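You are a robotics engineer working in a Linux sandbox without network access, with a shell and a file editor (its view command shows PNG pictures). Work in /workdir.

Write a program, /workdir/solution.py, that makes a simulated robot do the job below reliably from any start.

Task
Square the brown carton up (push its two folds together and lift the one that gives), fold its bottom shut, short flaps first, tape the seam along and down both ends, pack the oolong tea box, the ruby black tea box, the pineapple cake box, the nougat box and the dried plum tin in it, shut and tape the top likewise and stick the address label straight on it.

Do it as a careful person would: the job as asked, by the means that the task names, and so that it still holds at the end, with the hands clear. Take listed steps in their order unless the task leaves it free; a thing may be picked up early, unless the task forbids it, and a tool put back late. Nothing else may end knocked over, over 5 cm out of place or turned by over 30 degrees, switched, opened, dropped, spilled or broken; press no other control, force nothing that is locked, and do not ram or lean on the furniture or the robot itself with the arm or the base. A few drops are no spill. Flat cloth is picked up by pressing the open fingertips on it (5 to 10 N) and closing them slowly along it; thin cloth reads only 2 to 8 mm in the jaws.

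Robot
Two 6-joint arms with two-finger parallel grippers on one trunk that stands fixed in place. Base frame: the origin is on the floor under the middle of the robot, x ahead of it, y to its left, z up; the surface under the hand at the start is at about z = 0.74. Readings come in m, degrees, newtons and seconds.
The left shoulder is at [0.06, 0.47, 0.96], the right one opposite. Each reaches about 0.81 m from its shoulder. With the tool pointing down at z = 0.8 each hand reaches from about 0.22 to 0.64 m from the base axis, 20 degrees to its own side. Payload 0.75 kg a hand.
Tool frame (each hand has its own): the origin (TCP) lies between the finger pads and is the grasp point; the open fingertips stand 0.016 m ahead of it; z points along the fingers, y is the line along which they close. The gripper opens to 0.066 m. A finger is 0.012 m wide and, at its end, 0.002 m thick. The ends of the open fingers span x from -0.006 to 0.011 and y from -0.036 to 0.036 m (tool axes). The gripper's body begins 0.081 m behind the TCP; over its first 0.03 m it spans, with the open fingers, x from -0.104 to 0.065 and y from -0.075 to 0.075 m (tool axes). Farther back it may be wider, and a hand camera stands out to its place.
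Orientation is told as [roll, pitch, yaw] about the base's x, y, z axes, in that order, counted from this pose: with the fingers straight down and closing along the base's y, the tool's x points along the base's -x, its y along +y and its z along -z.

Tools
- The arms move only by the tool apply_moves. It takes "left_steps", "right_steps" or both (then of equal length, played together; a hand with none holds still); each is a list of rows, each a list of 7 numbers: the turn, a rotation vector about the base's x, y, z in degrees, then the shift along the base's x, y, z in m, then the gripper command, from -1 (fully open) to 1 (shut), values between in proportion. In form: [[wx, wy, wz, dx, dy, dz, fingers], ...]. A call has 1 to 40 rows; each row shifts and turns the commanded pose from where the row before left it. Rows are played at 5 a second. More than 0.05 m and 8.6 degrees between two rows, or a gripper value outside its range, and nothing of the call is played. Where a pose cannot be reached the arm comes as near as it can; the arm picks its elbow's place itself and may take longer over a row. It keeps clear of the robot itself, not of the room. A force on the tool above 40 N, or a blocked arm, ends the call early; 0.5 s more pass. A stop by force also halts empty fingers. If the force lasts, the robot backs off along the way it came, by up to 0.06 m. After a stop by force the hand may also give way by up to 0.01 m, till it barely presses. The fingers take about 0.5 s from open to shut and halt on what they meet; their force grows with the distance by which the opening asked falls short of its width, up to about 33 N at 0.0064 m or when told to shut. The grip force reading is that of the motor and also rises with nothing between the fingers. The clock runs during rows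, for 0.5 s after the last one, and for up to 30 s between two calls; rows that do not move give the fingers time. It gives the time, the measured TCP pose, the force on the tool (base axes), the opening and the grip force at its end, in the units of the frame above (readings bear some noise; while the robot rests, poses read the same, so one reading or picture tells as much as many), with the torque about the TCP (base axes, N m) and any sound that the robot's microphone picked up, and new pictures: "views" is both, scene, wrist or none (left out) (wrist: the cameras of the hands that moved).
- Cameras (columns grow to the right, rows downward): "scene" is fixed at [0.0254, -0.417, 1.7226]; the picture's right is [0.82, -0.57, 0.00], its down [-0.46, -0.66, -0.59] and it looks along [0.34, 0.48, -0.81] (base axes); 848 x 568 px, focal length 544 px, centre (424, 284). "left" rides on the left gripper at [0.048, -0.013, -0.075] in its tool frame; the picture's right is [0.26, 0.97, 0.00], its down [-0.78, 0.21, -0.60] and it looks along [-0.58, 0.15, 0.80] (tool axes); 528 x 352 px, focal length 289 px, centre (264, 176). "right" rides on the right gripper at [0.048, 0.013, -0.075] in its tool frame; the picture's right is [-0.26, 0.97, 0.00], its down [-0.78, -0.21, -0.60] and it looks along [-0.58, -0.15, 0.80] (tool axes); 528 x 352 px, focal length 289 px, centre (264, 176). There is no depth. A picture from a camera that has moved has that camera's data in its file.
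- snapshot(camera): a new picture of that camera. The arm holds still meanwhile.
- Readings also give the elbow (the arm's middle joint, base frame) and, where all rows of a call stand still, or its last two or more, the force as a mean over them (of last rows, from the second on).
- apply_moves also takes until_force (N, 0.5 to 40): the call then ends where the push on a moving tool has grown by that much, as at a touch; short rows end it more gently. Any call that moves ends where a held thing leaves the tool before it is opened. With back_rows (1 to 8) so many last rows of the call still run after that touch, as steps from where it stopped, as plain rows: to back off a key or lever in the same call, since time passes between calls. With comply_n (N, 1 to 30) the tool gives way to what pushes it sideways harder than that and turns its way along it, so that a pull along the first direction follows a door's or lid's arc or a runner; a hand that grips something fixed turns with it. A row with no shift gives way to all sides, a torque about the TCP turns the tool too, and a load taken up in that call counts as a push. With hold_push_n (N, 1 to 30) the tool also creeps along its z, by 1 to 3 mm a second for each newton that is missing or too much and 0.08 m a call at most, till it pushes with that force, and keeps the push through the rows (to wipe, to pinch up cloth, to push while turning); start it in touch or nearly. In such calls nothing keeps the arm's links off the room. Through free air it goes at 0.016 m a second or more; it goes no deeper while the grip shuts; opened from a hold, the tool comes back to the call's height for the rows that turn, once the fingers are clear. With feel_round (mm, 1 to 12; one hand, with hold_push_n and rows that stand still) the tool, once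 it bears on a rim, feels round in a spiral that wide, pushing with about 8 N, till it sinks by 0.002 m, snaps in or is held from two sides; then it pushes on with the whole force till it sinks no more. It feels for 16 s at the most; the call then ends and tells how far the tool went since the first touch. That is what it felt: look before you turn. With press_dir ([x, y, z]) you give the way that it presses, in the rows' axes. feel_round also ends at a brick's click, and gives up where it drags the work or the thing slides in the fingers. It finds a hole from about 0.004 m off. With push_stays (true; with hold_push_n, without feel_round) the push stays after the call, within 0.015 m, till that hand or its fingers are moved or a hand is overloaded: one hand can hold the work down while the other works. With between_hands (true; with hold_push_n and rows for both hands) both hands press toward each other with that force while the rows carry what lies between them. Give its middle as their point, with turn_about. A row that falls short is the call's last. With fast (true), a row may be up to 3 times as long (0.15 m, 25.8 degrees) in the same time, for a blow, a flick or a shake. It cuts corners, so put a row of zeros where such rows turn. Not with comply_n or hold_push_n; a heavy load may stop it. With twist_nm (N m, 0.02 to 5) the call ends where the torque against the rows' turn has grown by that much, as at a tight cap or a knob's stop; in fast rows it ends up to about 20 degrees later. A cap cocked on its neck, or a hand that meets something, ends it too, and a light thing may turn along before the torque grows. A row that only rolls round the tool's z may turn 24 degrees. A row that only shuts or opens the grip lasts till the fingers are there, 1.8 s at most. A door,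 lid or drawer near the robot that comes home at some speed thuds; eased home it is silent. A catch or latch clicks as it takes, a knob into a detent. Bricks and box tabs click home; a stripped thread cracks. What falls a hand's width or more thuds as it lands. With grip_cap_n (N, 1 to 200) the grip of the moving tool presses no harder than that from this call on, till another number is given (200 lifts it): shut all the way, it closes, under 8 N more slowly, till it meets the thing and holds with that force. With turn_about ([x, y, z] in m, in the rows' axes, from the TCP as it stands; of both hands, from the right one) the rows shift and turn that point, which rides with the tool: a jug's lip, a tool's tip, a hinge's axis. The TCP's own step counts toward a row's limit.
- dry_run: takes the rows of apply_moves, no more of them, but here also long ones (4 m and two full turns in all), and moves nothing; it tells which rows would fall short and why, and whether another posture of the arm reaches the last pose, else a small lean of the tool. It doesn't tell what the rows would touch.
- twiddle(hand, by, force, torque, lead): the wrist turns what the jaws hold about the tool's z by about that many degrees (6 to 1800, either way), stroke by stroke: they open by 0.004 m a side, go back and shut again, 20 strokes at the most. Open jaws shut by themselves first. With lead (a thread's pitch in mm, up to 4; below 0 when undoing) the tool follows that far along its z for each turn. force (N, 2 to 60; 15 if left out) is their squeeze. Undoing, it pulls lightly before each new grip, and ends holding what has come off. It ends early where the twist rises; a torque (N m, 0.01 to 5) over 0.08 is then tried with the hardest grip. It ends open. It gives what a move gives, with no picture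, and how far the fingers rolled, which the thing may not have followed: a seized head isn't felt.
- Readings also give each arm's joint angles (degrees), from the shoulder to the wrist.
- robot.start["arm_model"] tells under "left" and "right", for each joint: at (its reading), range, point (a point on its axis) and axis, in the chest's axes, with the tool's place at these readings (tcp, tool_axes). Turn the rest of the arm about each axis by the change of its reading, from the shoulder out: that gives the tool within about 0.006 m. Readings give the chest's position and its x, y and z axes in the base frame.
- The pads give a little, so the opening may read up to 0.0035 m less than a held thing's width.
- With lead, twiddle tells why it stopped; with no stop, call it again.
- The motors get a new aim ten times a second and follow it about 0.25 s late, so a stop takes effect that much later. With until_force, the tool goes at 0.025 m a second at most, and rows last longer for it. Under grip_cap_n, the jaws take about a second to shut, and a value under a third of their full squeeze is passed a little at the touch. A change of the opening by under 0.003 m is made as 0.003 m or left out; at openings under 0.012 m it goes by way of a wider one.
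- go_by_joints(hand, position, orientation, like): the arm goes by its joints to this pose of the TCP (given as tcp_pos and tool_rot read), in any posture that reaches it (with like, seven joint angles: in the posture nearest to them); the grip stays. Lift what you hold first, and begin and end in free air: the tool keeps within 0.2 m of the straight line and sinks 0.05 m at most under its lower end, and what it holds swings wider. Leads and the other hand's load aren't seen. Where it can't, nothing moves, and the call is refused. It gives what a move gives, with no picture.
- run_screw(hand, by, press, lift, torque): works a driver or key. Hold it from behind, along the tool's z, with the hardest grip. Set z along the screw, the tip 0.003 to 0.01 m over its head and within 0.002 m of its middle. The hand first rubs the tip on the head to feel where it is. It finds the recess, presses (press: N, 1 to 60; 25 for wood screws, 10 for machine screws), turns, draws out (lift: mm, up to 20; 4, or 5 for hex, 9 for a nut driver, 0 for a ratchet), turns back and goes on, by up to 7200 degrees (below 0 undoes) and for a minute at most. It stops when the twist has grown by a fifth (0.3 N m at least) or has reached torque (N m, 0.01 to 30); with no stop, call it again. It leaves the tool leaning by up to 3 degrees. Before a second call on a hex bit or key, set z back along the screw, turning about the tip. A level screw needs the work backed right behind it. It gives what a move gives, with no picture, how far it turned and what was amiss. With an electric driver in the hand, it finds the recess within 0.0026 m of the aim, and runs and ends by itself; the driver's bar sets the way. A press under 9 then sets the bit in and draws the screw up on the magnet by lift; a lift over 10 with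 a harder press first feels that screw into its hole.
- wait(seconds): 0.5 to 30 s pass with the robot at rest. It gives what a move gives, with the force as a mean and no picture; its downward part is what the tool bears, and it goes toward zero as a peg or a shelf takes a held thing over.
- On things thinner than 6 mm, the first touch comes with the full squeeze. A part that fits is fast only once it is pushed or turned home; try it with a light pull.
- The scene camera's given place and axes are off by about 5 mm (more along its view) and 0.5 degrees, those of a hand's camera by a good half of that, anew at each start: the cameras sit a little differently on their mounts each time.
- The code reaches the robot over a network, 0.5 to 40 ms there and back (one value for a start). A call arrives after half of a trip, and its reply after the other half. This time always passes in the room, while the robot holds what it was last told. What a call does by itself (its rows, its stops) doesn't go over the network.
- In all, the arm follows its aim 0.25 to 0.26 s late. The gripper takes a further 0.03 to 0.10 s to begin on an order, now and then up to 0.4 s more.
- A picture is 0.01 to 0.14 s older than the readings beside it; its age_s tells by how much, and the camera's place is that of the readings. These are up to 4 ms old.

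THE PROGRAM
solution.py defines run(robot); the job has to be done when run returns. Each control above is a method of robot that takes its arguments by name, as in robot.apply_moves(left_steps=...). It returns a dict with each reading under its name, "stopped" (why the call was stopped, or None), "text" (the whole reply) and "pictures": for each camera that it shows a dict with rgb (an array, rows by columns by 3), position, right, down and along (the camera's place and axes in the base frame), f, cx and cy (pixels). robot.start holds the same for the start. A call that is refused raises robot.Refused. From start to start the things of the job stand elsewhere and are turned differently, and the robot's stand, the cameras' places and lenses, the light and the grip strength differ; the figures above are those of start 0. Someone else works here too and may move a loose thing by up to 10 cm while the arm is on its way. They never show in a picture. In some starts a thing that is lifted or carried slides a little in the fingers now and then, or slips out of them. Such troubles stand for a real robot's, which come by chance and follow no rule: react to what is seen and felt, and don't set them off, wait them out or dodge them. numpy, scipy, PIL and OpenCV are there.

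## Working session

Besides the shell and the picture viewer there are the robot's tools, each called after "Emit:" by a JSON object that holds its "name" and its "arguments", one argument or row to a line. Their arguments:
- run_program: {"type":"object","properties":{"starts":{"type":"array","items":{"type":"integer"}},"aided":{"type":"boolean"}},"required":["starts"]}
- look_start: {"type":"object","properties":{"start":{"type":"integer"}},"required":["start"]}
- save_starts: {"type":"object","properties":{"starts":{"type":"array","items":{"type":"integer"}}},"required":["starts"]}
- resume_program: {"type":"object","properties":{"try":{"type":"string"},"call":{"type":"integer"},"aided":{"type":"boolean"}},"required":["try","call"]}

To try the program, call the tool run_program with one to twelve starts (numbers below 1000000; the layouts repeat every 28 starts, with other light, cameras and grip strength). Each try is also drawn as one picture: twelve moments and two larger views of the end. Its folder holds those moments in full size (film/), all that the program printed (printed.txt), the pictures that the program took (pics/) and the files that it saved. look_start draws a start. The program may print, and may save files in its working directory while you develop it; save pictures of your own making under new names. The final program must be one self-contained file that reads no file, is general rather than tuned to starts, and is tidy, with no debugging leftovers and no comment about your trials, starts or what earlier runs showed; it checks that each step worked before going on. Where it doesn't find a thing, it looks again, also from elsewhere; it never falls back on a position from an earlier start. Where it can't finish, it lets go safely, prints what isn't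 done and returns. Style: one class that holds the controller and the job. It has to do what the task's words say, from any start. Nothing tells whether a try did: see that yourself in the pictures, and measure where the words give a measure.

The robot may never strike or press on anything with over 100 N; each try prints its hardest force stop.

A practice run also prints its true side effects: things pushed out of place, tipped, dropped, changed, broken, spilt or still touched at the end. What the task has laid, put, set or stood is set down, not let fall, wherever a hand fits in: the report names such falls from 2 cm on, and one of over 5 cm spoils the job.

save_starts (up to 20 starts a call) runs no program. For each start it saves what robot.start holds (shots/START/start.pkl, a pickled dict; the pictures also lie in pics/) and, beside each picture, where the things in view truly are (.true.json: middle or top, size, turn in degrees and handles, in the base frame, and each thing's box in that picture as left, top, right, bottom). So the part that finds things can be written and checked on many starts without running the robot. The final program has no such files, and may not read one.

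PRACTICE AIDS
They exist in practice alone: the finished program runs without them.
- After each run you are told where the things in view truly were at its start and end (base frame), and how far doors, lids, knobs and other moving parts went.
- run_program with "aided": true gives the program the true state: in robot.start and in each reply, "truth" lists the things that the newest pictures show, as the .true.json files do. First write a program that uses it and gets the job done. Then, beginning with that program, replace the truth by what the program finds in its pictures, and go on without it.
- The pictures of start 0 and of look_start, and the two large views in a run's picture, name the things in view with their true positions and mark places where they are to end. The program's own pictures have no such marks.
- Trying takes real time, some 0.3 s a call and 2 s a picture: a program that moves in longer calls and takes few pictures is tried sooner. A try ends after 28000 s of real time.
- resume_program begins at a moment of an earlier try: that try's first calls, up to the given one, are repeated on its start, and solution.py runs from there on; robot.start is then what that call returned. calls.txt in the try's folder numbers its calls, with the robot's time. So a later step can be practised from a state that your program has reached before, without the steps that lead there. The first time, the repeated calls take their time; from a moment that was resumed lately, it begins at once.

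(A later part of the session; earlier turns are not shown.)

```bash
cd /workdir && cat src/b_wfit.py && cat dev/run.py dev/drv_main.py dev/sim.py dev/sub.py
```

```text
def hsv_of(view):
    smooth = cv2.GaussianBlur(np.float32(view["rgb"]) / 255, (0, 0), 0.6)
    return cv2.split(cv2.cvtColor(smooth, cv2.COLOR_RGB2HSV))


def evidence(view, colours):
    """Per pixel: 1 for one of these colours, -1 for another, 0 where the dark robot may be in the way."""
    h, s, v = hsv_of(view)
    result = np.float32((v < 0.12) | (v < 0.42) & (s < 0.25)) - 1
    for name in colours:
        h0, h1, s0, s1, v0, v1 = COLOURS[name]
        result[((h - h0) % 360 <= h1 - h0) & (s >= s0) & (s <= s1) & (v >= v0) & (v <= v1)] = 1
    if colours[0] in ("white", "table"):
        result[result == 0] = -0.6
    return result


def balance(views):
    """The gains that take the cast and the exposure out of a camera's pictures."""
    table = np.concatenate([view["rgb"][evidence(view, ["table"]) > 0] for view in views])
    return TABLE_COLOUR / np.median(table, 0) if len(table) > 5000 else np.ones(3)


def balanced(rgb, gains):
    return np.uint8(np.clip(rgb * gains, 0, 255 * min(gains.min(), 1)))


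def outlines(view, parts):
    """Pixels of the convex parts' corners, and for each part the corners that make its outline."""
    pixels = np.float32(project(view, np.concatenate(parts))[0].clip(-3000, 3000))
    ends = np.cumsum([len(part) for part in parts])
    return pixels, [end - len(part) + cv2.convexHull(pixels[end - len(part):end], returnPoints=False)[:, 0]
                    for part, end in zip(parts, ends)]


def silhouette(view, parts, shrink=1):
    pixels, hulls = outlines(view, parts)
    mask = np.zeros(np.array(view["rgb"].shape[:2]) // shrink, np.uint8)
    for hull in hulls:
        cv2.fillConvexPoly(mask, np.int32(((pixels[hull] + 0.5) / shrink - 0.5) * 16), 1, cv2.LINE_8, 4)
    return mask


def sample(image, pixels):
    return cv2.remap(image, np.float32(pixels), None, cv2.INTER_LINEAR, borderValue=0)


def edge_misses(view, image, shapes, reach):
    """How far out the seen edge lies along the outline of shapes[0] (nan: none there), and how far out
    each further shape moves that outline. Hidden stretches are left out."""
    pixels, hulls = outlines(view, shapes[0])
    a, b = np.concatenate(hulls), np.concatenate([np.roll(hull, -1) for hull in hulls])
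    counts = np.int32(np.linalg.norm(pixels[b] - pixels[a], axis=1).clip(0, 600) / 4 + 0.5)
    t = np.concatenate([(np.arange(n) + 0.5) / max(n, 1) for n in counts])[:, None]
    a, b = np.repeat(a, counts), np.repeat(b, counts)
    if not len(a):
        return np.zeros(0), np.zeros((0, len(shapes) - 1))
    at, out = pixels[a] * (1 - t) + pixels[b] * t, unit(pixels[b] - pixels[a])[:, ::-1] * (1, -1)
    steps = np.arange(-reach - 2.5, reach + 2.6, 0.5)
    lines = at[:, None] + steps[:, None] * out[:, None]
    profile, model = sample(image, lines), sample(np.float32(silhouette(view, shapes[0])), lines)
    free = np.where(steps > 0, np.cumsum((model > 0.5) & (steps > 1.7), 1) == 0, True)
    rise = np.cumsum(profile * free, 1)
    step = 2 * rise[:, 5:-5] - rise[:, :-10] - rise[:, 10:]
    best = (step + 0.1 * rise[:, 5:-5] - 0.02 * np.abs(steps[5:-5])).argmax(1)
    n = np.arange(len(best))
    miss = steps[5 + best] + 0.25 * (rise[n, best + 10] - rise[n, best] + 1)
    miss[step[n, best] < 5.5] = np.nan
    middle = len(steps) // 2
    keep = free[:, middle + 5] & ((np.abs(profile[:, [middle - 5, middle + 5]]).min(1) > 0.5) | np.isfinite(miss))
    moved = np.array([project(view, np.concatenate(shape))[0] - pixels for shape in shapes[1:]])
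    return miss[keep], ((moved[:, a] * (1 - t) + moved[:, b] * t) * out).sum(2).T[keep]


def fit(views, colours, shape, guess, spread, search=True):
    """The values, about guess +- spread, with which the convex parts shape(values) best cover these colours.
    Also returns the share of the outline that lies on an edge, and the values' uncertainty."""
    guess, spread = np.array(guess, float), np.array(spread, float)
    images = [evidence(view, colours) for view in views]
    z = np.zeros(len(guess))
    if search:
        small = [cv2.resize(image, None, fx=0.25, fy=0.25, interpolation=cv2.INTER_AREA) for image in images]
        random, width = np.random.default_rng(0), np.full(len(z), 0.6)

        def cover(candidate):
            parts = shape(guess + spread * candidate)
            return sum((image + 0.5 * (image < 0) * -image)[silhouette(view, parts, 4) > 0].sum()
                       * (np.linalg.norm(parts[0][0] - view["pose"][:3, 3]) / view["f"])
                       for view, image in zip(views, small))

        best = z[None]
        for n in (400, 150, 100, 100):
            best = np.r_[best, best[random.integers(len(best), size=n)] + width * random.normal(size=(n, len(z)))]
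            best = best.clip(-1.3, 1.3)
            best = best[np.argsort([-cover(candidate) for candidate in best])[:6]]
            width = width * 0.45
        z = best[0]
    for reach in (14, 14, 10, 10, 7, 5, 4, 3, 3):
        shapes = [shape(guess + spread * (z + 0.01 * step)) for step in np.eye(len(z) + 1, len(z), -1)]
        miss, moves = map(np.concatenate, zip(*(edge_misses(*pair, shapes, reach) for pair in zip(views, images))))
        found = np.isfinite(miss)
        miss, moves = miss[found], moves[found] * 100
        step = np.zeros(len(z))
        for scale in (reach / 2, reach / 3, reach / 4):
            weight = 0.2 / scale / (1 + ((miss - moves @ step) / scale) ** 2) ** 2
            covariance = np.linalg.inv(moves.T * weight @ moves + np.eye(len(z)))
            step = covariance @ (moves.T * weight @ miss - z)
        z = z + step
    share = (np.abs(miss - moves @ step) < 1.5).sum() / (len(found) + 10)
    return guess + spread * z, share, spread * np.sqrt(np.diag(covariance))


def rim(length, width):
    """Points round a box's or, where length and width are the same, a tin's outline, and the way out at each."""
    if length == width:
        out = np.array([bearing(a, 0) for a in range(0, 360, 9)])
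        return out * length / 2, out
    out = np.repeat([X, Y, -X, -Y], 10, 0)
    return (out + np.tile(np.linspace(-0.9, 0.9, 10), 4)[:, None] * np.cross(Z, out)) * (length / 2, width / 2, 0), out


def match(views, colour, size, spread):
    """The x, y, turn and z, within the spread, of the foot of a printed box or tin: where its colour lies and its
    edges fall on the pictures' edges. One view tells no z. Also returns how well colour and edges agree."""
    outline, out = rim(*size[:2])
    top, random = size[2] * Z, np.random.default_rng(0)
    images = [(np.float32(evidence(view, [colour]) > 0), np.log(np.float32(view["rgb"]) + 40)) for view in views]

    def seen(view, image, places, points):
        flat = places[:, :1] + 1j * places[:, 1:2] + np.exp(1j * np.radians(places[:, 2:3])) * (points[:, 0] + 1j * points[:, 1])
        pixels = project(view, np.dstack([flat.real, flat.imag, places[:, 3:] + points[:, 2]]))[0]
        return cv2.remap(image, np.float32(pixels), None, cv2.INTER_LINEAR, borderMode=cv2.BORDER_REPLICATE)

    def scores(places, step):
        tint, edges = np.zeros((2, len(places)))
        for view, (own, light) in zip(views, images):
            eye = apply(inverse(placed(*places[0])), view["pose"][:3, 3])
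            facing, gap = ((eye - outline) * out).sum(1) > 0, max(step, 1.1 * np.linalg.norm(eye) / view["f"])
            inside = np.r_[0.85 * outline + top, 0.5 * outline[::2] + top, outline[facing] + top / 2]
            around = outline + 0.008 * out + ~facing[:, None] * top
            tint += seen(view, own, places, inside).mean(1) - seen(view, own, places, around).mean(1)
            line, way = np.r_[outline + top, outline[facing]], gap * np.r_[out, out[facing]]
            inner, outer = (seen(view, light, places, line + side * way) for side in (-1, 1))
            lit = np.minimum(inner.max(2), outer.max(2)) > np.log(80)
            edges += np.where(lit, np.tanh(np.linalg.norm(inner - outer, axis=2) / 0.45), 0.3).mean(1)
        return tint / len(views), edges / len(views)

    best = np.zeros((1, 4))
    for count, width, step, weight in ((8000, (*spread, 0), 0.004, 0), (4000, (0.018, 0.018, 20, 0), 0.0025, 1),
                                       (2000, (0.004, 0.004, 5, 0.005), 0.0015, 2), (800, (0.0015, 0.0015, 1.5, 0.002), 0.001, 2)):
        steps = width * random.uniform(-1, 1, (count, 4)) * (1, 1, 1, len(views) > 1)
        places = np.r_[best, best[random.integers(len(best), size=count)] + steps]
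        tint, edges = scores(places, step)
        order = np.argsort(-tint - weight * edges)
        best = places[order[:8]]
    return best[0], tint[order[0]], edges[order[0]]


# ---------------------------------------------------------------------- the things' shapes


def block(xs, ys, zs):
    return np.array(list(itertools.product(xs, ys, zs)), float)


def drum(x, y, radius, zs):
    return np.array([(x + radius * cos(a), y + radius * sin(a), z) for a in range(0, 360, 20) for z in zs])


def placed(x, y, yaw, z=0.0):
    return shift(x, y, z) @ turn(Z, yaw)


def corners(skew):
    """The carton's inner corners about its middle: the ends of the front, left, back and right wall."""
    x, y = HALF_WIDTH * sin(skew), HALF_WIDTH * cos(skew)
    return vec((-x, y - HALF_LENGTH, 0), (-x, y + HALF_LENGTH, 0), (x, HALF_LENGTH - y, 0), (x, -HALF_LENGTH - y, 0))


def carton(skew, upper, legs):
    """The standing carton about its foot. upper: its upper flaps' angles; legs: it stands on its lower flaps."""
    ring, top = corners(skew), (LEG if legs else 0.0) + WALL
    parts = []
    for a, b, angle in zip(ring, np.roll(ring, -1, 0), upper):
        along = unit(b - a)
        out = vec(-along[1], along[0], 0)
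        up, face = cos(angle) * Z - sin(angle) * out, cos(angle) * out + sin(angle) * Z
        parts.append(np.array([end + CARD * t * out + z * Z for end in (a, b) for t in (0, 1) for z in (0, top)]))
        parts.append(np.array([end + top * Z + CARD / 2 * out + r * up + CARD * t * face
                               for end in (a + 0.002 * along, b - 0.002 * along) for t in (-0.5, 0.5) for r in (0, FLAP)]))
    return parts


def lying(x, y, yaw, skew):
    """The frame of the carton's foot while it lies on its front wall, whose middle is at x, y."""
    return placed(x, y, yaw) @ shift(LEG + WALL / 2, -HALF_WIDTH * cos(skew),
                                     TABLE + CARD + HALF_WIDTH * sin(skew)) @ turn(Y, -90)


def moved(T, parts):
    return [apply(T, part) for part in parts]


def gun(T, roll=True):
    """The tape gun's red handle, and its amber roll or only that roll's red hub.
    Its frame: on the roller, x toward the nose, y toward the roll."""
    disc = drum(-0.1025, 0.0602, 0.0535, (-0.024, 0.024)) if roll else drum(-0.1025, 0.0602, 0.037, (0.024,))
    handle = [block((a - 0.29, -0.1633), (0.022 + b, 0.0426 - b), (c - 0.0143, 0.0143 - c)) for a, b, c in 0.003 * (1 - np.eye(3))]
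    return moved(T, [np.concatenate(handle), disc])


def label(T):
    return moved(T, [block((-0.057, 0.057), (-0.038, 0.038), (0,))])


"""dev harness around the final-style Job"""
import sys,os,pickle,time,glob,traceback
sys.path.insert(0,'/workdir/dev')
import built
from dev import *
built.print=lambda *a:log('#',*a)
_fit=built.fit;_match=built.match
class Rig(Dev):
    def __init__(s,robot,state=None):
        super().__init__(robot,state);s.quiet=False;built.fit=s.fit;built.match=s.match;s.nf=0
    def fit(s,views,colours,shape,guess,spread,*a,**k):
        t=time.time();p,q,sd=_fit(views,colours,shape,guess,spread,*a,**k);s.nf+=1
        U=np.where(np.array(spread)<.3,1000,1)*np.ones(len(p));U[4:]=np.where(np.array(spread)[4:]<.09,1000,1)
        log(f'   fit{s.nf} {colours[0]} n{len(views)} {I(p*U)} q{q:.2f} sd{I(sd*U)}')
        pickle.dump(dict(views=views if len(views)<15 else views[-9:],colours=colours,parts=shape(p),start=shape(np.array(guess,float)),p=p,guess=guess,spread=spread,truth=s.truth,by=sys._getframe(2).f_code.co_name),open(f'fit{s.nf:03d}.pkl','wb'))
        if s.truth: s.tell()
        return p,q,sd
    def locate(s,name,looks,colours,shape,guess,spread,*a,**k):
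        if FAKE:
            next(iter(looks));return np.array(s.robot.answer(s,name,guess),float)
        return super().locate(name,looks,colours,shape,guess,spread,*a,**k)
    def see_goods(s,name,looks,guess,spread,*a):
        if FAKE:
            next(iter(looks))
            if spread[0]<.2: return guess.copy(),GOODS[name][1]
            p=s.robot.answer(s,name,guess);return placed(*p[:2],p[2]*('tin' not in name),BOARD),GOODS[name][1]
        s.frame=guess;T,size=super().see_goods(name,looks,guess,spread,*a)
        log('     ->',I(apply(T,(0,0,size[2]/2))*1000),round(yaw_of(T)),'guess',I(apply(guess,(0,0,size[2]/2))*1000));return T,size
    def match(s,views,colour,size,spread):
        p,c,q=_match(views,colour,size,spread);s.nf+=1
        log(f'   fit{s.nf} {colour} n{len(views)} {I(vec(*size)*1000)} {I(p*(1000,1000,1,1000))} c{c:.2f} q{q:.2f}');l,w,h=size
        pickle.dump(dict(views=views,colours=[colour],parts=moved(placed(*p),[drum(0,0,l/2,(0,h)) if l==w else block((-l/2,l/2),(-w/2,w/2),(0,h))]),p=p,truth=s.truth,frame=s.frame),open(f'fit{s.nf:03d}.pkl','wb'))
        if s.truth: s.tell()
        return p,c,q
    def view(s,camera):
        if FAKE: return dict(camera=camera)
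        return super().view(camera)
    def see_gun_in_hand(s):
        super().see_gun_in_hand()
        if not FAKE and s.truth: s.gin=s.in_hand();log('   in hand',I(s.gin[:3,3]*1000));s.armed=1;s.B=s.box;s.see()
    def taped(s,views):
        if FAKE:
            s.nt=getattr(s,'nt',0)+1
            return np.array(((1,0,0),(1,1,0),(1,1,1))[min(s.nt-1,2) if 'TP' in os.environ else 2])[:,None]
        r=super().taped(views);log('   taped',*[''.join('.#'[int(x)] for x in a) for a in r]);s.nt=getattr(s,'nt',0)+1
        pickle.dump(dict(views=views,box=s.box,legs=s.legs),open(f'taped{s.nt}.pkl','wb'));return r
    def gaping(s,view):
        if FAKE: return False
        r=super().gaping(view);log('   gaping',r);return r
    def put_gun_back(s):
        s.armed=0;super().put_gun_back()
    def tell(s):
        c=s.call;s.call=lambda *a,**k:None
        try: s.see()
        finally: del s.call
    def move(s,*a,**k):
        fr=sys._getframe(1)
        try: super().move(*a,**k)
        finally:
            if s.verbose and not FAKE and fr.f_code.co_name!='travel':
                s.st(f'{fr.f_code.co_name}',[h for h in HANDS if k.get(h) is not None])
                if s.verbose>1: s.B=getattr(s,'box',None);s.see(pic=s.verbose>2)
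    def swing(s,h,q):
        if FAKE: s.robot.notes.append(f'swing {h[0]} {sys._getframe(2).f_code.co_name}')
        elif s.verbose: log('  swing',h,I(q))
        super().swing(h,q)
def drive(robot,steps,verbose=1):
    """steps: list of (name, function of the job); resumes after the last saved one"""
    b=None;done=-1
    if robot.start['time_s']>1:
        f=find(robot);b=Rig(robot,f);name=f.split('/st_')[1];done=[n for n,_ in steps].index(name)
    b=b or Rig(robot)
    if done>=0 and not b.gains: b.gains=pickle.load(open('/workdir/dev/gains0.pkl','rb'))
    for k,(n,f) in enumerate(steps):
        if k<=done: continue
        b.verbose=verbose.get(n,0) if isinstance(verbose,dict) else verbose
        try: f(b)
        except Exception as e:
            log('FAILED',n,repr(e)[:300],'line',[x.lineno for x in traceback.extract_tb(e.__traceback__) if 'built' in x.filename]);b.see(pic=True);return b
        if b.truth and not FAKE: b.see()
        b.save(n)
    return b
import sys; sys.path.insert(0,'/workdir/dev')
from run import *
def tape(b):
    try: b.tape()
    except Trouble as t:
        if 'cover' not in str(t): raise
        log('FAILED but going on',t)
STEPS=[('ready',Job.get_ready),('opened',Job.open_out),('stood',Job.stand_up),('square',Job.square_up),
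      ('short',Job.fold_short_flaps),('folded',Job.fold_long_flaps),('taped',tape),
      ('turned',lambda b:b.turn_over(b.packing_place())),('spread',Job.spread_flaps),
      *[(n.split()[0],lambda b,n=n:b.pack(n)) for n in GOODS],
      ('short2',Job.fold_short_flaps),('folded2',Job.fold_long_flaps),('taped2',tape),('label',Job.take_label),('stuck',Job.stick_label)]
def run(robot):
    drive(robot,STEPS,dict(dict.fromkeys([n for n,_ in STEPS],1),folded=2,taped=2,folded2=2,stuck=2))
"""kinematic stand-in over all layouts: python3 dev/sim.py [layout indices]"""
import sys,os
os.environ['FAKE']='1';sys.path.insert(0,'/workdir/dev');sys.path.insert(0,'/workdir')
os.makedirs('/tmp/fk',exist_ok=True);os.chdir('/tmp/fk')
from run import *
import run as R
for n in('FRICTION','FRICTION_PER_NM','SAG_PER_NM'): setattr(built,n,np.zeros(6))
START=pickle.load(open('/workdir/shots/0/start.pkl','rb'));MOUNT=pickle.load(open('/workdir/runs/059_start0/survey.pkl','rb'))['mount']
import json
def layout(n):
    d={}
    for f in glob.glob(f'/workdir/shots/{n}/pics/*.true.json'):
        j=json.load(open(f))
        for t in (j if isinstance(j,list) else j.get('things',j.get('truth',[]))):
            if 'yaw' in t and 'centre' in t: d[t['name']]=vec(*t['centre'][:2],t['yaw'])
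    d.setdefault('brown carton',vec(.47,.205,-90));c=d['brown carton'];return (round(c[0]/.05-.4)*.05+.02,c[1],n%2,d)
LAY=[layout(n) for n in range(28)]
def caps(h,T,q,op):
    a=lambda *p:apply(T,p);_,_,pts=links(h,q);s=-SIDE[h]
    return [('rail',a(0,-.058,-.088),a(0,.058,-.088),.022),('stalk',a(0,0,-.09),a(-.095,0,-.09),.011),('cam',a(.05,.013*s,-.09),a(.06,.013*s,-.11),.03),
            ('body',a(0,0,-.11),a(0,0,-.2),.036),('fore',pts[3],pts[2],.036),*[('finger',a(0,k*(op/2+.003),.01),a(0,k*(op/2+.012),-.07),.008) for k in(-1,1)]]
TT=np.linspace(0,1,14)[:,None]
def cloud(cs): return np.concatenate([a+TT*(b-a) for _,a,b,_ in cs]),np.repeat([c[3] for c in cs],len(TT)),np.repeat([c[0] for c in cs],len(TT))
class Sim:
    class Refused(Exception): pass
    def __init__(s,cx,cy,v,d):
        s.d=d
        s.cx,s.cy,s.v=cx,cy,v;s.start={k:x for k,x in START.items() if k!='pictures'};s.notes=[];s.worst={};s.t=0;s.job=None;s.calls=0
    def bind(s,job):
        s.job=job;s.q={h:job.plan[h].copy() for h in HANDS};s.T={h:job.sent[h].copy() for h in HANDS}
    def out(s):
        r=dict(s.start,text='heard: rip, rip' if 'TP' not in os.environ or getattr(s.job,'nt',0)>1 or not any('finish' in x.name for x in traceback.extract_stack()) else '',stopped=None,time_s=s.t);s.calls+=1
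        st=[];f=sys._getframe()
        while f: st.append(f.f_code.co_name);f=f.f_back
        held=.019 if any('gun' in n or n in('tack','strip','strip_off','push_box','tape') for n in st) else .051 if any('pack' in n for n in st) else .0005 if any('label' in n for n in st) else .003
        for h in HANDS:
            r[h+'_tcp_pos']=s.T[h][:3,3];r[h+'_tool_rot']=Rotation.from_matrix(s.T[h][:3,:3]@DOWN[:3,:3].T).as_euler('xyz',degrees=True)
            r[h+'_joint angles']=np.insert(s.q[h]*Job.joint_signs(h),2,0);r[h+'_gripper_width']=max(s.job.opening[h],held)
        return r
    def check(s,h,room):
        f=sys._getframe(2)
        while f.f_code.co_name in('call','play','move','travel','settle','jaws','swing','glide','looks','locate','through','approach') : f=f.f_back
        if f.f_code.co_name not in('survey',): room=min(room,abs(s.q[h][4])-2)
        w=s.T[h][:3,3]-HAND*s.T[h][:3,2]
        k=f'{f.f_code.co_name}:{f.f_lineno}{h[0]}'
        if room<4 and room<s.worst.get(k,(99,))[0]: s.worst[k]=(round(room),I(s.q[h]))
        (p,r,n),(p2,r2,n2)=[cloud(caps(g,s.T[g],s.q[g],s.job.opening[g])) for g in(h,HANDS[h=='left'])]
        D=np.linalg.norm(p[:,None]-p2,axis=2)-r[:,None]-r2;i,j=np.unravel_index(D.argmin(),D.shape)
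        if D[i,j]<.014 and D[i,j]*1000<s.worst.get(k+'X',(99,))[0]: s.worst[k+'X']=(round(D[i,j]*1000),str(n[i]),str(n2[j]))
        stack=[x.name for x in traceback.extract_stack()]
        for name,B,half in s.obstacles():
            if name=='gun' and any(x in stack for x in('take_gun','put_gun_back','tack','strip','push_box')): continue
            if name=='goods' and ('pack' in stack or getattr(s,'packed',0)): s.packed=1;continue
            D=np.linalg.norm(np.maximum(np.abs(apply(inverse(B),p))-half,0),axis=1)-r;i=D.argmin()
            if name=='feeder' and 'take_label' in stack and n[i]=='finger': continue
            if D[i]<.008 and D[i]*1000<s.worst.get(k+name,(99,))[0]: s.worst[k+name]=(round(D[i]*1000),str(n[i]))
        d=over_ledge(s.T[h])
        if d<6 and d<s.worst.get(k+'P',(99,))[0]: s.worst[k+'P']=(round(d),I(s.T[h][:3,3]*1000))
    def obstacles(s):
        if not hasattr(s,'obs'):
            d=s.d;s.obs=[]
            if 'red tape gun' in d:
                G=placed(*d['red tape gun'],.769);s.obs+=[('gun',G@shift(.039,.01),(.05,.05,.029)),('gun',G@shift(-.085,-.018),(.065,.011,.014)),('gun',G@shift(.11,-.035),(.04,.028,.029))]
            if 'address label' in d: s.obs+=[('feeder',placed(*d['address label'],.777)@shift(0,.027),(.06,.059,.038))]
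            s.obs+=[('goods',placed(*d[n],.766),(GOODS[n][1][1]/2,GOODS[n][1][0]/2,.019)) for n in GOODS if n in d]
            s.obs+=[('table',shift(s.cx+.3,0,.72),(.51,1,.02))]*0
        return s.obs
    def apply_moves(s,**k):
        for h in HANDS:
            for w in k.get(h+'_steps') or []:
                s.T[h]=advanced(s.T[h],np.array(w[:6]));qs,room=follow(h,s.q[h],[s.T[h]]);s.q[h]=qs[0];s.check(h,room)
        s.t+=.5+.2*len(k.get('left_steps') or k['right_steps']);return s.out()
    def go_by_joints(s,hand,position,orientation,like):
        s.T[hand]=pose(position,Rotation.from_euler('xyz',orientation,degrees=True).as_matrix()@DOWN[:3,:3]);s.q[hand]=np.delete(like,2)*Job.joint_signs(hand);s.t+=4
        s.check(hand,follow(hand,s.q[hand],[s.T[hand]])[1]);return s.out()
    def wait(s,seconds): s.t+=seconds;return s.out()
    def snapshot(s,**k): return s.out()
    def answer(s,job,name,guess):
        cx,cy,v=s.cx,s.cy,s.v;by=sys._getframe(2).f_code.co_name
        if name=='carton' and by=='get_ready': return cx,cy,0
        if 'in the hand' in name: return guess
        if by=='see_lying_carton' and guess[3]>35: return (*guess[:3],float(os.environ.get('SK',37)))
        if 'edge' in name: return [cx-.21]
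        if name=='tape gun' and 'red tape gun' in s.d: g=s.d['red tape gun'];return (*apply(placed(*g),(-.083,-.018,0))[:2],g[2],0)
        if name=='label' and sys._getframe(3).f_code.co_name in('take_label','approach') and 'address label' in s.d: return s.d['address label']+(0,0,90)
        if name in GOODS and name in s.d: return s.d[name]+(0,0,90)
        if name=='carton' and sys._getframe(3).f_code.co_name=='overbend' and 'OB' in os.environ:
            s.ob=getattr(s,'ob',0)+1;return (*guess[:3],(76,100,90)[s.ob-1],*guess[4:])
        if name=='tape gun': return (cx+(-.015,.03)[v]-.083,cy-(.35,.40)[v]-(.02,.032)[v],(2,10)[v],0)
        if name=='label' and sys._getframe(3).f_code.co_name=='take_label': return (cx+(-.035,.04)[v]-.026,cy-.54,(15,-13)[v])
        if name in built.__dict__.get('GOODS',{}):
            B=placed(cx+(-.03,.01)[v],cy+(.23,.28)[v],(15,-19)[v]);o=dict(zip(built.GOODS,((.1,.047),(.1,-.047),(-.015,.047),(-.015,-.047),(-.112,0))))[name]
            return (*apply(B,(*o,0))[:2],yaw_of(B))
        return guess
if __name__=='__main__':
    import solution
    Rig.calibrate=lambda s,v:s.mount.update(MOUNT);Rig.save=lambda s,n:None;Rig.see=lambda *a,**k:None
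    init=Rig.__init__
    def new(s,robot,state=None): init(s,robot,state);robot.bind(s)
    Rig.__init__=new
    for i in map(int,sys.argv[1:]) if sys.argv[1:] else range(len(LAY)):
        r=Sim(*LAY[i]);msgs=[];R.log=lambda *a:msgs.append(' '.join(map(str,a)));solution.run(r)
        print(i,I(vec(*LAY[i][:2])*1000),getattr(r.job,'lean',0).values(),getattr(r.job,'slant',0),'%.0fs'%r.t,r.calls,'calls',r.worst,[m for m in msgs if 'FAIL' in m or m.startswith('#')],len(r.notes),'swings',r.notes if sys.argv[1:] else '')
def sub(f,a,b):
    t=open(f).read();assert t.count(a)==1,(f,a,t.count(a));open(f,'w').write(t.replace(a,b))
def between(f,a,z,b):
    t=open(f).read();assert t.count(a)==1,(f,a,t.count(a));i=t.index(a);j=t.index(z,i+1) if z else len(t);open(f,'w').write(t[:i]+b+t[j:])
```

```bash
cd /workdir && cat dev/dev.py dev/inhand.py dev/rolls.py dev/hist.py dev/vf.py dev/calls.py dev/draw.py; cat src/b_vision.py | head -30; ls runs | tail -14; df -h /workdir | tail -1
```

```text
import sys,os,pickle,time
sys.path.insert(0,'/workdir/dev')
from built import *
from PIL import Image
np.set_printoptions(precision=4,suppress=True,linewidth=200)
_out=[]
def log(*a):
    if not _out: _out.append(open('out.txt','w'))
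    _out[0].write(' '.join(map(str,a))+'\n');_out[0].flush()
def I(a): return '('+','.join(str(int(round(x))) for x in a)+')'
FAKE=bool(os.environ.get('FAKE'))
GUN='red tape gun';GC=vec(-.1415,.0505,0);GH=vec(-.2346,.0323,0)
class Dev(Job):
    def __init__(s,robot,state=None):
        s.n=0;s.k=0;s.truth={};s.say=None;s.verbose=True
        super().__init__(robot)
        if state:
            d=pickle.load(open(state if state[0]=='/' else f'/workdir/runs/{state}.pkl','rb'));s.__dict__.update(d['job']);s.k=0;s.recs=[]
        s.lg=open('log.txt','w');s.note(robot.start)
    def note(s,r):
        if r.get('truth'): s.truth={**s.truth,**{t['name']:t for t in r['truth']}};s.fresh={t['name'] for t in r['truth']}
    def save(s,name):
        j={k:v for k,v in s.__dict__.items() if k not in('robot','lg','reading','told')}
        pickle.dump(dict(job=j,n=s.n,r={k:v for k,v in s.reading.items() if k!='pictures'},truth=s.truth),open(f'st_{name}.pkl','wb'));log('SAVED',name,'call',s.n)
    def call(s,name,**kw):
        r=super().call(name,**kw);s.n+=1;s.note(r)
        s.lg.write(f'--- {s.n} {name} { {k:v for k,v in kw.items() if "steps" not in k} }\n{r["text"]}\n');s.lg.flush()
        ex=[l for l in r['text'].split('\n') if 'stopped' in l or 'out of reach' in l or 'sound' in l or 'heard' in l]
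        if ex: log(f'  [{s.n}] !!',' | '.join(ex).replace("the force on the tool changed by as much as was asked; the commanded pose now lies on the row's line, as far along as the tool got",'TOUCH')[:220])
        return r
    def rec(s):
        for h in HANDS:
            q=s.joints(h)-s.zero[h];c=follow(h,q,[s.sent[h]])[0][0];T,ax,pt=links(h,q)
            s.__dict__.setdefault('recs',[]).append((h,q,c,np.cross(ax,T[:3,3]-pt)@s.reading[h+'_force']+ax@s.reading[h+'_wrist_torque']))
    def st(s,tag='',hands=HANDS):
        o=f'[{s.n}] {s.reading["time_s"]:.0f}s {tag} '
        for h in hands:
            d=difference(s.aim(h),s.where(h));o+=f"{h[0]}:{I(s.where(h)[:3,3]*1000)} "+(f"q{I(s.plan[h])} m{follow(h,s.plan[h],[s.aim(h)])[1]:.0f} " if FAKE else f"e{I(d[3:]*1000)} r{I(d[:3])} F{I(s.reading[h+'_force'])} w{s.width(h)*1000:.0f} ")
        log(o)
    def go(s,tag=None,**kw):
        r=s.move(**kw);s.rec()
        if tag is not None: s.st(tag,[h for h in HANDS if kw.get(h) is not None])
        return r
    def pic(s,cam,name=''):
        r=s.call('snapshot',camera=cam);p=r['pictures'][cam];s.k+=1;name=f'p{s.k:02d}_{name}_{cam}'
        Image.fromarray(p['rgb']).save(name+'.png')
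        pickle.dump(dict(pic=p,r={k:v for k,v in s.reading.items() if k!='pictures'},truth=r.get('truth'),zero=s.zero),open(name+'.pkl','wb'))
        return p
    def see(s,tag='',pic=False,cam='scene'):
        s.pic(cam) if pic else s.call('snapshot',camera=cam)
        if FAKE: return
        o='';old=s.__dict__.setdefault('told',{})
        for n,t in sorted(s.truth.items()):
            if n not in s.fresh or n==GUN or 'inside' in n: continue
            if 'now' in t:
                if abs(t['now']-old.get(n,90 if 'wall' in n else 0))>1.5: o+=f"{''.join(w[0] for w in n.replace('back','K').split()[2:])}={t['now']:.0f} ";old[n]=t['now']
            elif 'centre' in t:
                v=vec(*t['centre'],t['yaw']/1000,t.get('tilt',0)/1000)
                if n not in old and n!='brown carton': old[n]=v
                if np.abs(v-old.get(n,0)).max()>.0015: o+=f"{n.split()[-2] if 'box' in n else n.split()[-1]}{I(v*1000)} ";old[n]=v
        o+=s.gunsay() if getattr(s,'armed',0) else ''
        if o: log('     ',tag,o)
    def truebox(s):
        """frame at the table under the standing carton's middle; x toward its back wall"""
        t=s.truth['brown carton'];B=turn(Z,t['yaw']+90);c=vec(*t['centre'])+.0768*B[:3,0]
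        return shift(c[0],c[1],0)@B
    def gunpose(s,h='right'):
        t=s.truth[GUN];c=vec(*t['centre']);hd=vec(*t['handles'][0]);T=s.where(h)
        G0=(T@s.gin)[:3,:3] if getattr(s,'gin',None) is not None else np.column_stack([T[:3,2],T[:3,1],-T[:3,0]])
        vr=lambda w:Rotation.from_rotvec(w,degrees=True).as_matrix()
        def f(w):
            G=vr(w)@G0;e=wrap(np.degrees(np.arctan2(G[1,0],G[0,0]))-t['yaw'])
            return np.r_[(G@(GC-GH)-(c-hd))/.0005,(np.degrees(np.arccos(np.clip(G[2,2],-1,1)))-t['tilt'])/.4,e*np.hypot(G[0,0],G[1,0])/.4*(abs(G[2,0])<.9),w/8]
        G=vr(least_squares(f,np.zeros(3)).x)@G0;G=pose((c-G@GC+hd-G@GH)/2,G);s.gin=inverse(T)@G
        return G
    def gunsay(s):
        if FAKE or GUN not in s.fresh: return 'no gun'
        G=s.gunpose();Gi=s.gin;B=getattr(s,'B',np.eye(4));t=s.truth['brown carton']
        if abs(t.get('tilt',90)-90)<5: B=turn(Z,wrap(t['yaw']+90,180));B=shift(*(vec(*t['centre'])+.0768*B[:3,0]*(1 if getattr(s,'legs',1) else -1))[:2],0)@B
        L=inverse(B)@G
        return f"GUN {I(L[:3,3]*1000)} phi={np.degrees(np.arctan2(-L[2,0],L[1,0])):.0f} bank={np.degrees(np.arcsin(L[2,2])):.0f} skew={np.degrees(np.arcsin(-L[1,2])):.0f} | b={np.degrees(np.arctan2(-Gi[0,0],Gi[2,0])):.0f} p={np.degrees(np.arcsin(Gi[1,0])):.1f} in{I(Gi[:3,3]*1000)}"
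    def reach(s,h,goal,then=(),tag='reach'):
        qs,room=follow(h,s.plan[h],subdivide(s.aim(h),[goal,*then]))
        if room>5 and min(abs(q[4]) for q in qs[:len(subdivide(s.aim(h),[goal]))])>10: return s.go(tag,**{h:goal})
        q=max(postures(h,goal)[0],key=lambda q:follow(h,q,subdivide(goal,[goal,*then]))[1]);s.swing(h,q);s.st(tag+' by joints',[h])
def gunframe(p,phi):
    """gun pose in a carton frame for travel toward -y"""
    return pose(p,np.column_stack([vec(0,cos(phi),-sin(phi)),vec(0,sin(phi),cos(phi)),X]))

def upright(b):
    t=b.truth['brown carton inside'];return shift(*t['top'][:2],0)@turn(Z,wrap(t['yaw']+90,180))

def surveyed(robot):
    """Dev with calibration; runs the survey unless resumed right after it"""
    import glob
    if robot.start['time_s']<1:
        b=Dev(robot);views=b.survey();pickle.dump(dict(views=views,mount=b.mount,truth=b.truth),open('survey.pkl','wb'));b.save('surveyed')
    else:
        d=find(robot,'surveyed');b=Dev(robot,d+'/st_surveyed');views=pickle.load(open(f'/workdir/runs/{d}/survey.pkl','rb'))['views']
    if not FAKE: b.calibrate(views)
    return b
def find(robot,name='*'):
    import glob
    for f in sorted(glob.glob(f'/workdir/runs/*/st_{name}.pkl'),reverse=True):
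        r=pickle.load(open(f,'rb')).get('r')
        if r and abs(r['time_s']-robot.start['time_s'])<1.5 and all(np.allclose(r[h+'_tcp_pos'],robot.start[h+'_tcp_pos'],atol=5e-3) for h in HANDS):
            return f.split('/')[-2] if name!='*' else f[14:-4]
    raise Exception('no saved state')
import sys,glob;sys.path.insert(0,'/workdir/dev')
from draw import *
def truegun(t,G0):
    c=vec(*t['centre']);hd=vec(*t['handles'][0]);vr=lambda w:Rotation.from_rotvec(w,degrees=True).as_matrix()
    def f(w):
        G=vr(w)@G0;e=wrap(np.degrees(np.arctan2(G[1,0],G[0,0]))-t['yaw'])
        return np.r_[(G@(GC-GH)-(c-hd))/.0005,(np.degrees(np.arccos(np.clip(G[2,2],-1,1)))-t['tilt'])/.4,e*np.hypot(G[0,0],G[1,0])/.4*(abs(G[2,0])<.9),w/8]
    G=vr(least_squares(f,np.zeros(3)).x)@G0;return pose((c-G@GC+hd-G@GH)/2,G)
def held(T,p): return T@turn(Y,-p[0]-90)@turn(Z,p[1])@pose(-GRIP-(p[2],0,p[3]))
def cases(pat='*'):
    for fn in sorted(glob.glob(f'/workdir/runs/{pat}/fit*.pkl')):
        try: f=pickle.load(open(fn,'rb'))
        except Exception: continue
        if len(f.get('colours',()))==2 and len(f['views'])==3 and f.get('truth') and len(f['p'])==4:
            T=forward('right',f['views'][1]['joints']);f['T']=T;f['G']=truegun(f['truth'][GUN],held(T,f['p'])[:3,:3]);f['name']=fn[14:-4];yield f
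if __name__=='__main__':
    C=list(cases('0[7-9]*'));pickle.dump(C,open('/tmp/inhand.pkl','wb'))
    for f in C:
        r=least_squares(lambda p:difference(held(f['T'],p),f['G'])*(1,1,1,1000,1000,1000),f['p'])
        print(f['name'],I(f['p']*(1,1,1000,1000)),'true',I(r.x*(1,1,1000,1000)),'err',I((held(f['T'],f['p'])[:3,3]-f['G'][:3,3])*1000))
"""rolls.py run : roller places per roll stop"""
import sys,re,glob
for d in sorted(glob.glob(f'/workdir/runs/{sys.argv[1]}*')):
    L=open(d+'/out.txt').read().split('\n');o='';snd=''
    for i,l in enumerate(L):
        if 'heard' in l: snd+=''.join(w[0] for w in re.findall('rip|snap',l))
        if 'in hand' in l:
            m=re.search(r'b=(\S+) p=(\S+) in\((.*)\)',L[i+1]);f=[x for x in L[i-6:i] if 'maroon' in x]
            o+=f"\n  est{l.split('hand ')[1]} {re.search(r'n3 (.*) sd',f[-1]).group(1) if f else ''} true({m.group(3)}) b{m.group(1)} p{m.group(2)}\n   " if m else ''
        if re.match(r'\[\d+\] \d+s (roll|hover)',l):
            m=re.search(r'GUN \((\S+),(\S+),(\S+)\)',L[i+1])
            if m: o+=f"{m.group(1)}@{m.group(2)},{int(m.group(3))-918}{snd} "
            snd=''
        if '   taped' in l or 'FAILED' in l: o+='\n '+l[:70]
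    print(d[14:],o)
"""hist.py run : how loose things moved, by the truth in the saved fits"""
import sys,glob,pickle,numpy as np
for d in sorted(glob.glob(f'/workdir/runs/{sys.argv[1]}*')):
    old={};o=''
    for fn in sorted(glob.glob(d+'/fit*.pkl')):
        f=pickle.load(open(fn,'rb'))
        for n,t in f['truth'].items():
            if 'centre' in t and 'carton' not in n and t['centre'][2]<.9:
                v=np.array([*t['centre'][:2],t['yaw']/1000])*1000
                if n in old and np.abs(v-old[n])[:2].max()>8 and (v[1]>150 or 'gun' in n or 'label' in n or 'leaf' in n): o+=f"{fn[-7:-4]}:{f.get('by','')} {n} {np.int32(old[n])}->{np.int32(v)}; "
                old[n]=v
    print(d[14:],o)
"""vf.py run fitnumbers... [e] : overlays of saved fits"""
import sys,glob;sys.path.insert(0,'/workdir/dev')
from draw import *
d=sorted(glob.glob(f'/workdir/runs/{sys.argv[1]}*'),key=len)[0];ims=[];ev='e' in sys.argv
for n in [a for a in sys.argv[2:] if a.isdigit()]:
    f=pickle.load(open(f'{d}/fit{int(n):03d}.pkl','rb'));overlay(f['views'],f['parts'],f['colours'] if ev else None,add=ims,w=int(os.environ.get('W',330)),pad=int(os.environ.get('PAD',25)))
sheet(ims,int(os.environ.get('C',4)))
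"""calls.py run first last : compact readings"""
import sys,re
t=open(f'/workdir/runs/{sys.argv[1]}/log.txt').read().split('--- ')[1:]
for c in t:
    n=int(c.split()[0])
    if not int(sys.argv[2])<=n<=int(sys.argv[3]) or 'snapshot' in c[:20]: continue
    g=lambda k,s=1:'('+','.join(str(round(float(x)*s)) for x in re.search(k+r': \[?(.*?)\]?\n',c).group(1).split(','))+')'
    print(n,g('time_s'),*[f"{h[0]}:{g(h+'_tcp_pos',1000)} r{g(h+'_tool_rot')} F{g(h+'_force')} w{g(h+'_gripper_width',1000)}" for h in sys.argv[4:] or('left','right')],*re.findall('heard:(.*)',c))
from dev import *
from PIL import ImageDraw
def overlay(views,parts,colours=None,w=350,cols=4,out='/workdir/v/m.png',pad=25,add=None):
    ims=add if add is not None else []
    for v in views:
        m=silhouette(v,parts)
        if m.sum()<30: continue
        ys,xs=np.nonzero(m);cx,cy=(xs.min()+xs.max())/2,(ys.min()+ys.max())/2;r=max(np.ptp(xs),np.ptp(ys))/2+pad;k=w/(2*r)
        A=np.array([[k,0,(r-cx)*k],[0,k,(r-cy)*k]])
        srcs=[v['rgb']]+([np.uint8(np.dstack([evidence(v,colours)]*3)*100+120)] if colours else [])
        for src in srcs:
            im=cv2.warpAffine(src,A,(w,w),flags=cv2.INTER_CUBIC);px,hs=outlines(v,parts)
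            for h in hs: cv2.polylines(im,[np.int32((px[h]@A[:,:2].T+A[:,2])*16)],True,(0,80,255),1,cv2.LINE_AA,4)
            ims.append(im)
    if add is None: sheet(ims,cols,out)
    return ims
def sheet(ims,cols=4,out='/workdir/v/m.png'):
    h,w=ims[0].shape[:2];M=np.zeros((h*-(-len(ims)//cols),w*cols,3),np.uint8)
    for i,im in enumerate(ims): M[h*(i//cols):h*(i//cols+1),w*(i%cols):w*(i%cols+1)]=im
    Image.fromarray(M).save(out)
# ---------------------------------------------------------------------- cameras
# A view is a dict: rgb, pose (camera to base), f and centre (pixels).


def camera_pose(picture):
    axes = np.column_stack([picture["right"], picture["down"], picture["along"]])
    return pose(picture["position"], Rotation.from_matrix(axes).as_matrix())


def project(view, points):
    """Pixels of points, and their depth."""
    local = apply(inverse(view["pose"]), points)
    return view["centre"] + view["f"] * local[..., :2] / np.maximum(local[..., 2:], 0.01), local[..., 2]


def sight(view, pixels):
    """Directions in which pixels look."""
    flat = (np.asarray(pixels, float) - view["centre"]) / view["f"]
    return unit(np.concatenate([flat, np.ones_like(flat[..., :1])], -1) @ view["pose"][:3, :3].T)


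def feature_tracks(views):
    """Features seen in three or more views: each sighting's view, feature and pixel."""
    sift, pixels, marks = cv2.SIFT_create(1500, contrastThreshold=0.02), [], []
    for view in views:
        lit = cv2.dilate(view["rgb"].max(2), np.ones((9, 9))) > 90
        keys, found = sift.detectAndCompute(cv2.cvtColor(view["rgb"], cv2.COLOR_RGB2GRAY), np.uint8(lit))
        pixels.append(np.array([key.pt for key in keys]) - 0.25)
        marks.append(np.sqrt(found / found.sum(1, keepdims=True)))
    first, pairs = np.cumsum([0] + [len(p) for p in pixels]), []
093_start9
094_start9
095_start1
095_start12
095_start15
095_start16
095_start2
095_start24
095_start26
095_start3
095_start4
095_start5
095_start8
095_start9
/dev/vda        252G  8.2G   73G  11% /
```

```bash
cd /workdir && python3 dev/rolls.py 095 | cut -c1-520; grep -E "FAILED|^#" runs/095_start*/out.txt | cut -c1-200
```

```text
095_start1 
  est(114,-32,213) (-30,0,-17,-6) q0.56 true(122,-37,214) b-30 p-1.2
   3@6,22 -1@2,11r -5@-18,12r -3@-65,12rr -5@-157,-34rr -7@-150,-14 7@-123,-25r 5@-121,-7 4@-124,-35 4@-124,-59r 4@-130,-52s 5@-135,-45 
  est(119,-47,208) (-33,-4,-17,-11) q0.39 true(117,-60,213) b-29 p-6.9
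   8@147,-43 -1@128,-47r 5@127,-18r 10@129,-6 8@125,5rr 9@98,12 5@19,12rr 5@-55,13rrr 4@-153,-35rr -1@-139,-5 13@-122,-22r 11@-122,-11 12@-124,-37 10@-124,-60r 8@-133,-57 7@-133,-51s 
    taped ####### ########################### .......
    taped ####### ########################### #######
 FAILED nougat Trouble('the nougat box is not packed') line [1393]
095_start12 
  est(115,-31,212) (-29,0,-17,-2) q0.45 true(122,-38,207) b-29 p-0.7
   7@2,27 -3@2,11r -6@-26,11r -6@-68,11r -6@-151,-31rr -6@-146,-13 4@-125,-21r 6@-119,2 5@-124,-30 1@-124,-54r 3@-128,-51s 2@-135,-40 
  est(114,-48,213) (-30,-4,-19,-6) q0.32 true(116,-62,207) b-28 p-6.6
   3@148,-36 1@126,-40 8@126,-7 12@122,4 7@113,11r 8@91,13 2@13,13rrr 0@-57,13rr 4@-153,-34rr -1@-137,-4 19@-123,-16 18@-119,1 19@-125,-29 19@-123,-53 18@-130,-52s 19@-137,-46 
    taped ....... ########################### .......
  est(111,-49,216) (-22,-4,-22,-10) q0.19 true(113,-62,214) b-26 p-6.4
   3@151,-43 -2@128,-41r 6@128,-9 10@123,5 6@118,10r 5@93,12 4@17,12rrr 0@-54,11rr 2@-147,-32rrr 0@-130,0 10@-120,3 -8@-106,10 -4@-92,11 -1@-82,10r 5@-49,11rr 5@-92,11r 
    taped ####### ########################### .......
    taped ####### ########################### #######
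  est(123,-32,209) (-31,0,-18,-2) q0.50 true(133,-37,201) b-32 p-0.4
   
  est(118,-48,210) (-31,-4,-19,-7) q0.38 true(122,-63,204) b-29 p-6.9
   
    taped ####### ################........... .......
  est(114,-49,215) (-29,-4,-21,-6) q0.43 true(114,-62,213) b-27 p-6.5
   
    taped ####### ########################### .......
    taped ####### ########################### #######
095_start15 
  est(141,-35,197) (-37,-1,-19,-5) q0.57 true(142,-38,199) b-37 p-1.3
   4@6,22 -5@4,11r -5@-21,11r 2@-69,12r -4@-163,-36rr -7@-155,-13 3@-124,-22r -1@-122,-7 -1@-124,-33 -2@-125,-59r -3@-132,-52s 1@-144,-48 
  est(158,-56,175) (-44,-6,-15,-7) q0.41 true(143,-66,193) b-39 p-8.1
   14@145,-47 11@127,-48r 15@130,-17r 20@129,-6 18@123,4 17@100,12 12@19,12sr 10@-55,11rr 7@-155,-38rsr 1@-135,0 5@-124,-35r 0@-124,-29 6@-124,-51 3@-125,-76 10@-146,-66 10@-146,-66 
 FAILED taped Trouble('the right hand cannot reach') line [1264, 1234, 
095_start16 
  est(116,-31,213) (-30,0,-18,-6) q0.57 true(118,-38,215) b-30 p-0.2
   5@0,18 6@3,12r 0@-21,11r 0@-61,13r 2@-158,-35rr 1@-153,-22 9@-123,-28r 7@-122,-13 5@-124,-38 7@-125,-63r 4@-131,-54s -2@-133,-49 
  est(116,-50,211) (-31,-4,-19,-10) q0.36 true(111,-64,216) b-28 p-6.4
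   18@149,-43 5@129,-41r 13@128,-10rr 17@124,4 11@119,10r 12@94,13 4@15,12rrr 1@-54,11rr 0@-113,10rrr -4@-126,6 11@-118,5 2@-120,4 0@-121,3 4@-119,2 1@-117,5 -15@-138,-37srsrs 
    taped ####### ########################### ###....
    taped ####### ########################### #######
 FAILED taped2 Trouble('stopped in row 4 (right hand): the force on the
095_start2 
  est(128,-32,205) (-33,0,-17,-5) q0.53 true(134,-36,203) b-33 p-0.8
   1@3,20 -1@2,12r -6@-23,12r -4@-68,11r -8@-145,-17rr -10@-142,1 -5@-119,4 -20@-108,11 -17@-92,12 -17@-83,12 -14@-49,12r -10@-91,12r 
  est(128,-47,202) (-32,-4,-17,-9) q0.44 true(134,-50,200) b-32 p-4.2
   4@150,-38rs -3@129,-43r 5@129,-11r 8@123,4r 6@117,10r 7@92,12 2@11,12rrr -3@-60,12rr -3@-149,-26rr -8@-134,5 1@-120,3 -2@-123,4 35@-115,8 63@-117,7 76@-137,-16s 81@-165,-14 
    taped ####### ########################### .......
    taped ####### ########################### .......
 FAILED but going on the tape does not cover the seam and both ends
  est(104,-32,216) (-27,0,-15,-4) q0.42 true(108,-37,215) b-25 p-1.0
   
  est(102,-51,215) (-27,-4,-17,-8) q0.41 true(105,-58,214) b-24 p-6.5
   
    taped ####### ################........... #######
  est(92,-54,227) (-24,-5,-24,-9) q0.40 true(96,-58,222) b-21 p-6.4
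   
    taped ####### ########################### #######
    taped ####### ########################### #######
095_start24 
  est(84,-31,229) (-21,0,-19,-4) q0.37 true(84,-36,230) b-19 p-0.4
   
  est(116,-33,214) (-29,0,-19,-4) q0.48 true(123,-36,214) b-30 p-0.6
   1@6,18 -1@6,12r -4@-18,12r -3@-64,10rr -7@-150,-28rr -5@-147,-9 10@-123,-24r 7@-120,-7 7@-124,-34 8@-123,-55r 8@-129,-52s 12@-136,-46 
  est(115,-49,212) (-27,-5,-19,-10) q0.34 true(116,-58,213) b-28 p-6.1
   4@147,-45 -2@128,-45r 6@126,-17r 7@127,-4r 6@123,4r 10@96,11 7@19,13rr 4@-55,11rr 1@-120,6rrr -3@-128,5 6@-120,3 -3@-122,10 15@-127,4 16@-131,-5 15@-132,9 10@-170,-10 
    taped ####### ########################### .......
    taped ####### ########################### #######
 FAILED turned Trouble('the right hand cannot reach') line [1303, 1298,
095_start26 
 FAILED folded Trouble('the right hand is out of reach') line [1072, 69
095_start3 
 FAILED square Trouble('the right hand is out of reach') line [997, 990
095_start4 
  est(144,-30,193) (-39,0,-16,-10) q0.50 true(138,-44,201) b-37 p-1.6
   8@2,20 8@8,12r 11@-14,12r 12@-60,13rr 6@-157,-40rr 8@-153,-24 10@-122,-30r 7@-122,-14 8@-124,-41 6@-123,-64r 7@-130,-54s 9@-140,-52 
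  est(149,-54,183) (-42,-5,-15,-13) q0.46 true(135,-68,202) b-37 p-7.6
   20@149,-43 14@128,-49 21@129,-20r 21@129,-9 22@124,3 19@103,13 12@20,12sr 6@-53,10rr 5@-111,12rrr 4@-133,-5 14@-122,-38 13@-124,-25 15@-124,-50 14@-124,-74 19@-142,-64 15@-139,-59 
    taped ......# ####################....... .......
  est(166,-57,173) (-46,-6,-20,-11) q0.39 true(148,-71,196) b-40 p-8.2
   25@147,-50s 13@128,-49 22@128,-19 22@128,-8 23@124,5 17@100,13 8@21,12rr 8@-52,13rr 1@-115,9rrr -8@-137,-8 4@-123,-42r 4@-124,-29 2@-126,-52 -1@-125,-75 13@-141,-57s 13@-141,-57 
 FAILED taped Trouble('the right hand cannot reach') line [1264, 1234, 
095_start5 
  est(118,-33,210) (-30,0,-17,-2) q0.54 true(122,-37,211) b-30 p-1.0
   -2@0,21 -1@4,12r -3@-20,11r -1@-68,11rr -6@-152,-27rr -6@-147,-8 2@-125,-23r -2@-122,-6 -6@-123,-32 -4@-124,-58r 7@-130,-53s 6@-138,-45 
  est(118,-50,208) (-31,-4,-18,-7) q0.37 true(116,-58,211) b-29 p-5.7
   2@156,-43 -4@129,-45r 3@129,-13rr 8@127,2 4@123,6r 8@95,12 7@18,12rrr 4@-56,12r 0@-143,-21sr -4@-128,12 2@-88,10 -9@69,19s -5@73,11 -2@85,12r 0@113,11r 5@163,-34s 
 FAILED taped Trouble('the carton is not to be seen') line [1265, 1253,
095_start8 
  est(90,-35,225) (-23,-1,-18,-4) q0.39 true(93,-34,228) b-22 p-1.0
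   
  est(118,-30,213) (-30,0,-18,-4) q0.50 true(123,-32,216) b-30 p-0.4
   10@1,14 6@5,12r 4@-19,12r 9@-62,12rr 2@-147,-28rr 0@-145,-10 18@-123,-23r 13@-122,-9 14@-123,-34 13@-124,-61r 8@-131,-52s 7@-132,-45 
  est(114,-50,216) (-30,-4,-22,-8) q0.35 true(112,-58,220) b-27 p-6.5
   7@148,-40 3@128,-45r 13@128,-15r 16@125,0 10@120,6r 11@96,12 9@14,12rrr 4@-59,13rr -1@-150,-27 -2@-134,8 3@-87,11sr -1@75,16s -2@82,11 0@93,13rr 13@164,-46s 17@144,-30 
 FAILED taped Trouble('the carton is not to be seen') line [1265, 1253,
095_start9 
  est(125,-32,209) (-32,0,-19,-2) q0.57 true(123,-40,210) b-31 p-0.7
   2@4,24 -3@5,12r -4@-18,12r -1@-65,11rr 0@-149,-27rr -3@-145,-10 8@-124,-23r 6@-121,-6 8@-126,-32 4@-124,-56r 4@-128,-51s 6@-136,-47 
  est(126,-49,206) (-33,-4,-19,-6) q0.35 true(115,-64,212) b-30 p-6.3
   8@144,-44 6@126,-46r 15@127,-14r 18@126,1 13@122,8 21@93,14 16@12,13s 12@-63,13rr 10@-152,-28rr 5@-138,3 16@-92,11 6@78,17s 7@86,11 10@93,11r 18@195,-45s 26@164,-36 
 FAILED taped Trouble('the carton is not to be seen') line [1265, 1253,
runs/095_start1/out.txt:# trying again: stopped in row 4 (left hand): the force on the tool passed its limit at 41 N (the readings are from after the stop); the commanded pose is now the measured one
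runs/095_start1/out.txt:# trying again: the carton is not to be seen
runs/095_start1/out.txt:# trying again: the nougat box is not to be seen
runs/095_start1/out.txt:# trying again: the nougat box is not to be seen
runs/095_start1/out.txt:# trying again: the nougat box is not to be seen
runs/095_start1/out.txt:FAILED nougat Trouble('the nougat box is not packed') line [1393]
runs/095_start15/out.txt:FAILED taped Trouble('the right hand cannot reach') line [1264, 1234, 1185, 1153, 637]
runs/095_start16/out.txt:FAILED taped2 Trouble('stopped in row 4 (right hand): the force on the tool passed its limit at 54 N (the readings are from after the stop); the commanded pose is now the meas
runs/095_start2/out.txt:FAILED but going on the tape does not cover the seam and both ends
runs/095_start24/out.txt:FAILED turned Trouble('the right hand cannot reach') line [1303, 1298, 637]
runs/095_start26/out.txt:FAILED folded Trouble('the right hand is out of reach') line [1072, 693, 665]
runs/095_start3/out.txt:FAILED square Trouble('the right hand is out of reach') line [997, 990, 849, 798, 791, 725, 639, 665]
runs/095_start4/out.txt:FAILED taped Trouble('the right hand cannot reach') line [1264, 1234, 1185, 1153, 637]
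runs/095_start5/out.txt:FAILED taped Trouble('the carton is not to be seen') line [1265, 1253, 849, 804]
runs/095_start8/out.txt:FAILED taped Trouble('the carton is not to be seen') line [1265, 1253, 849, 804]
runs/095_start9/out.txt:FAILED taped Trouble('the carton is not to be seen') line [1265, 1253, 849, 804]
```

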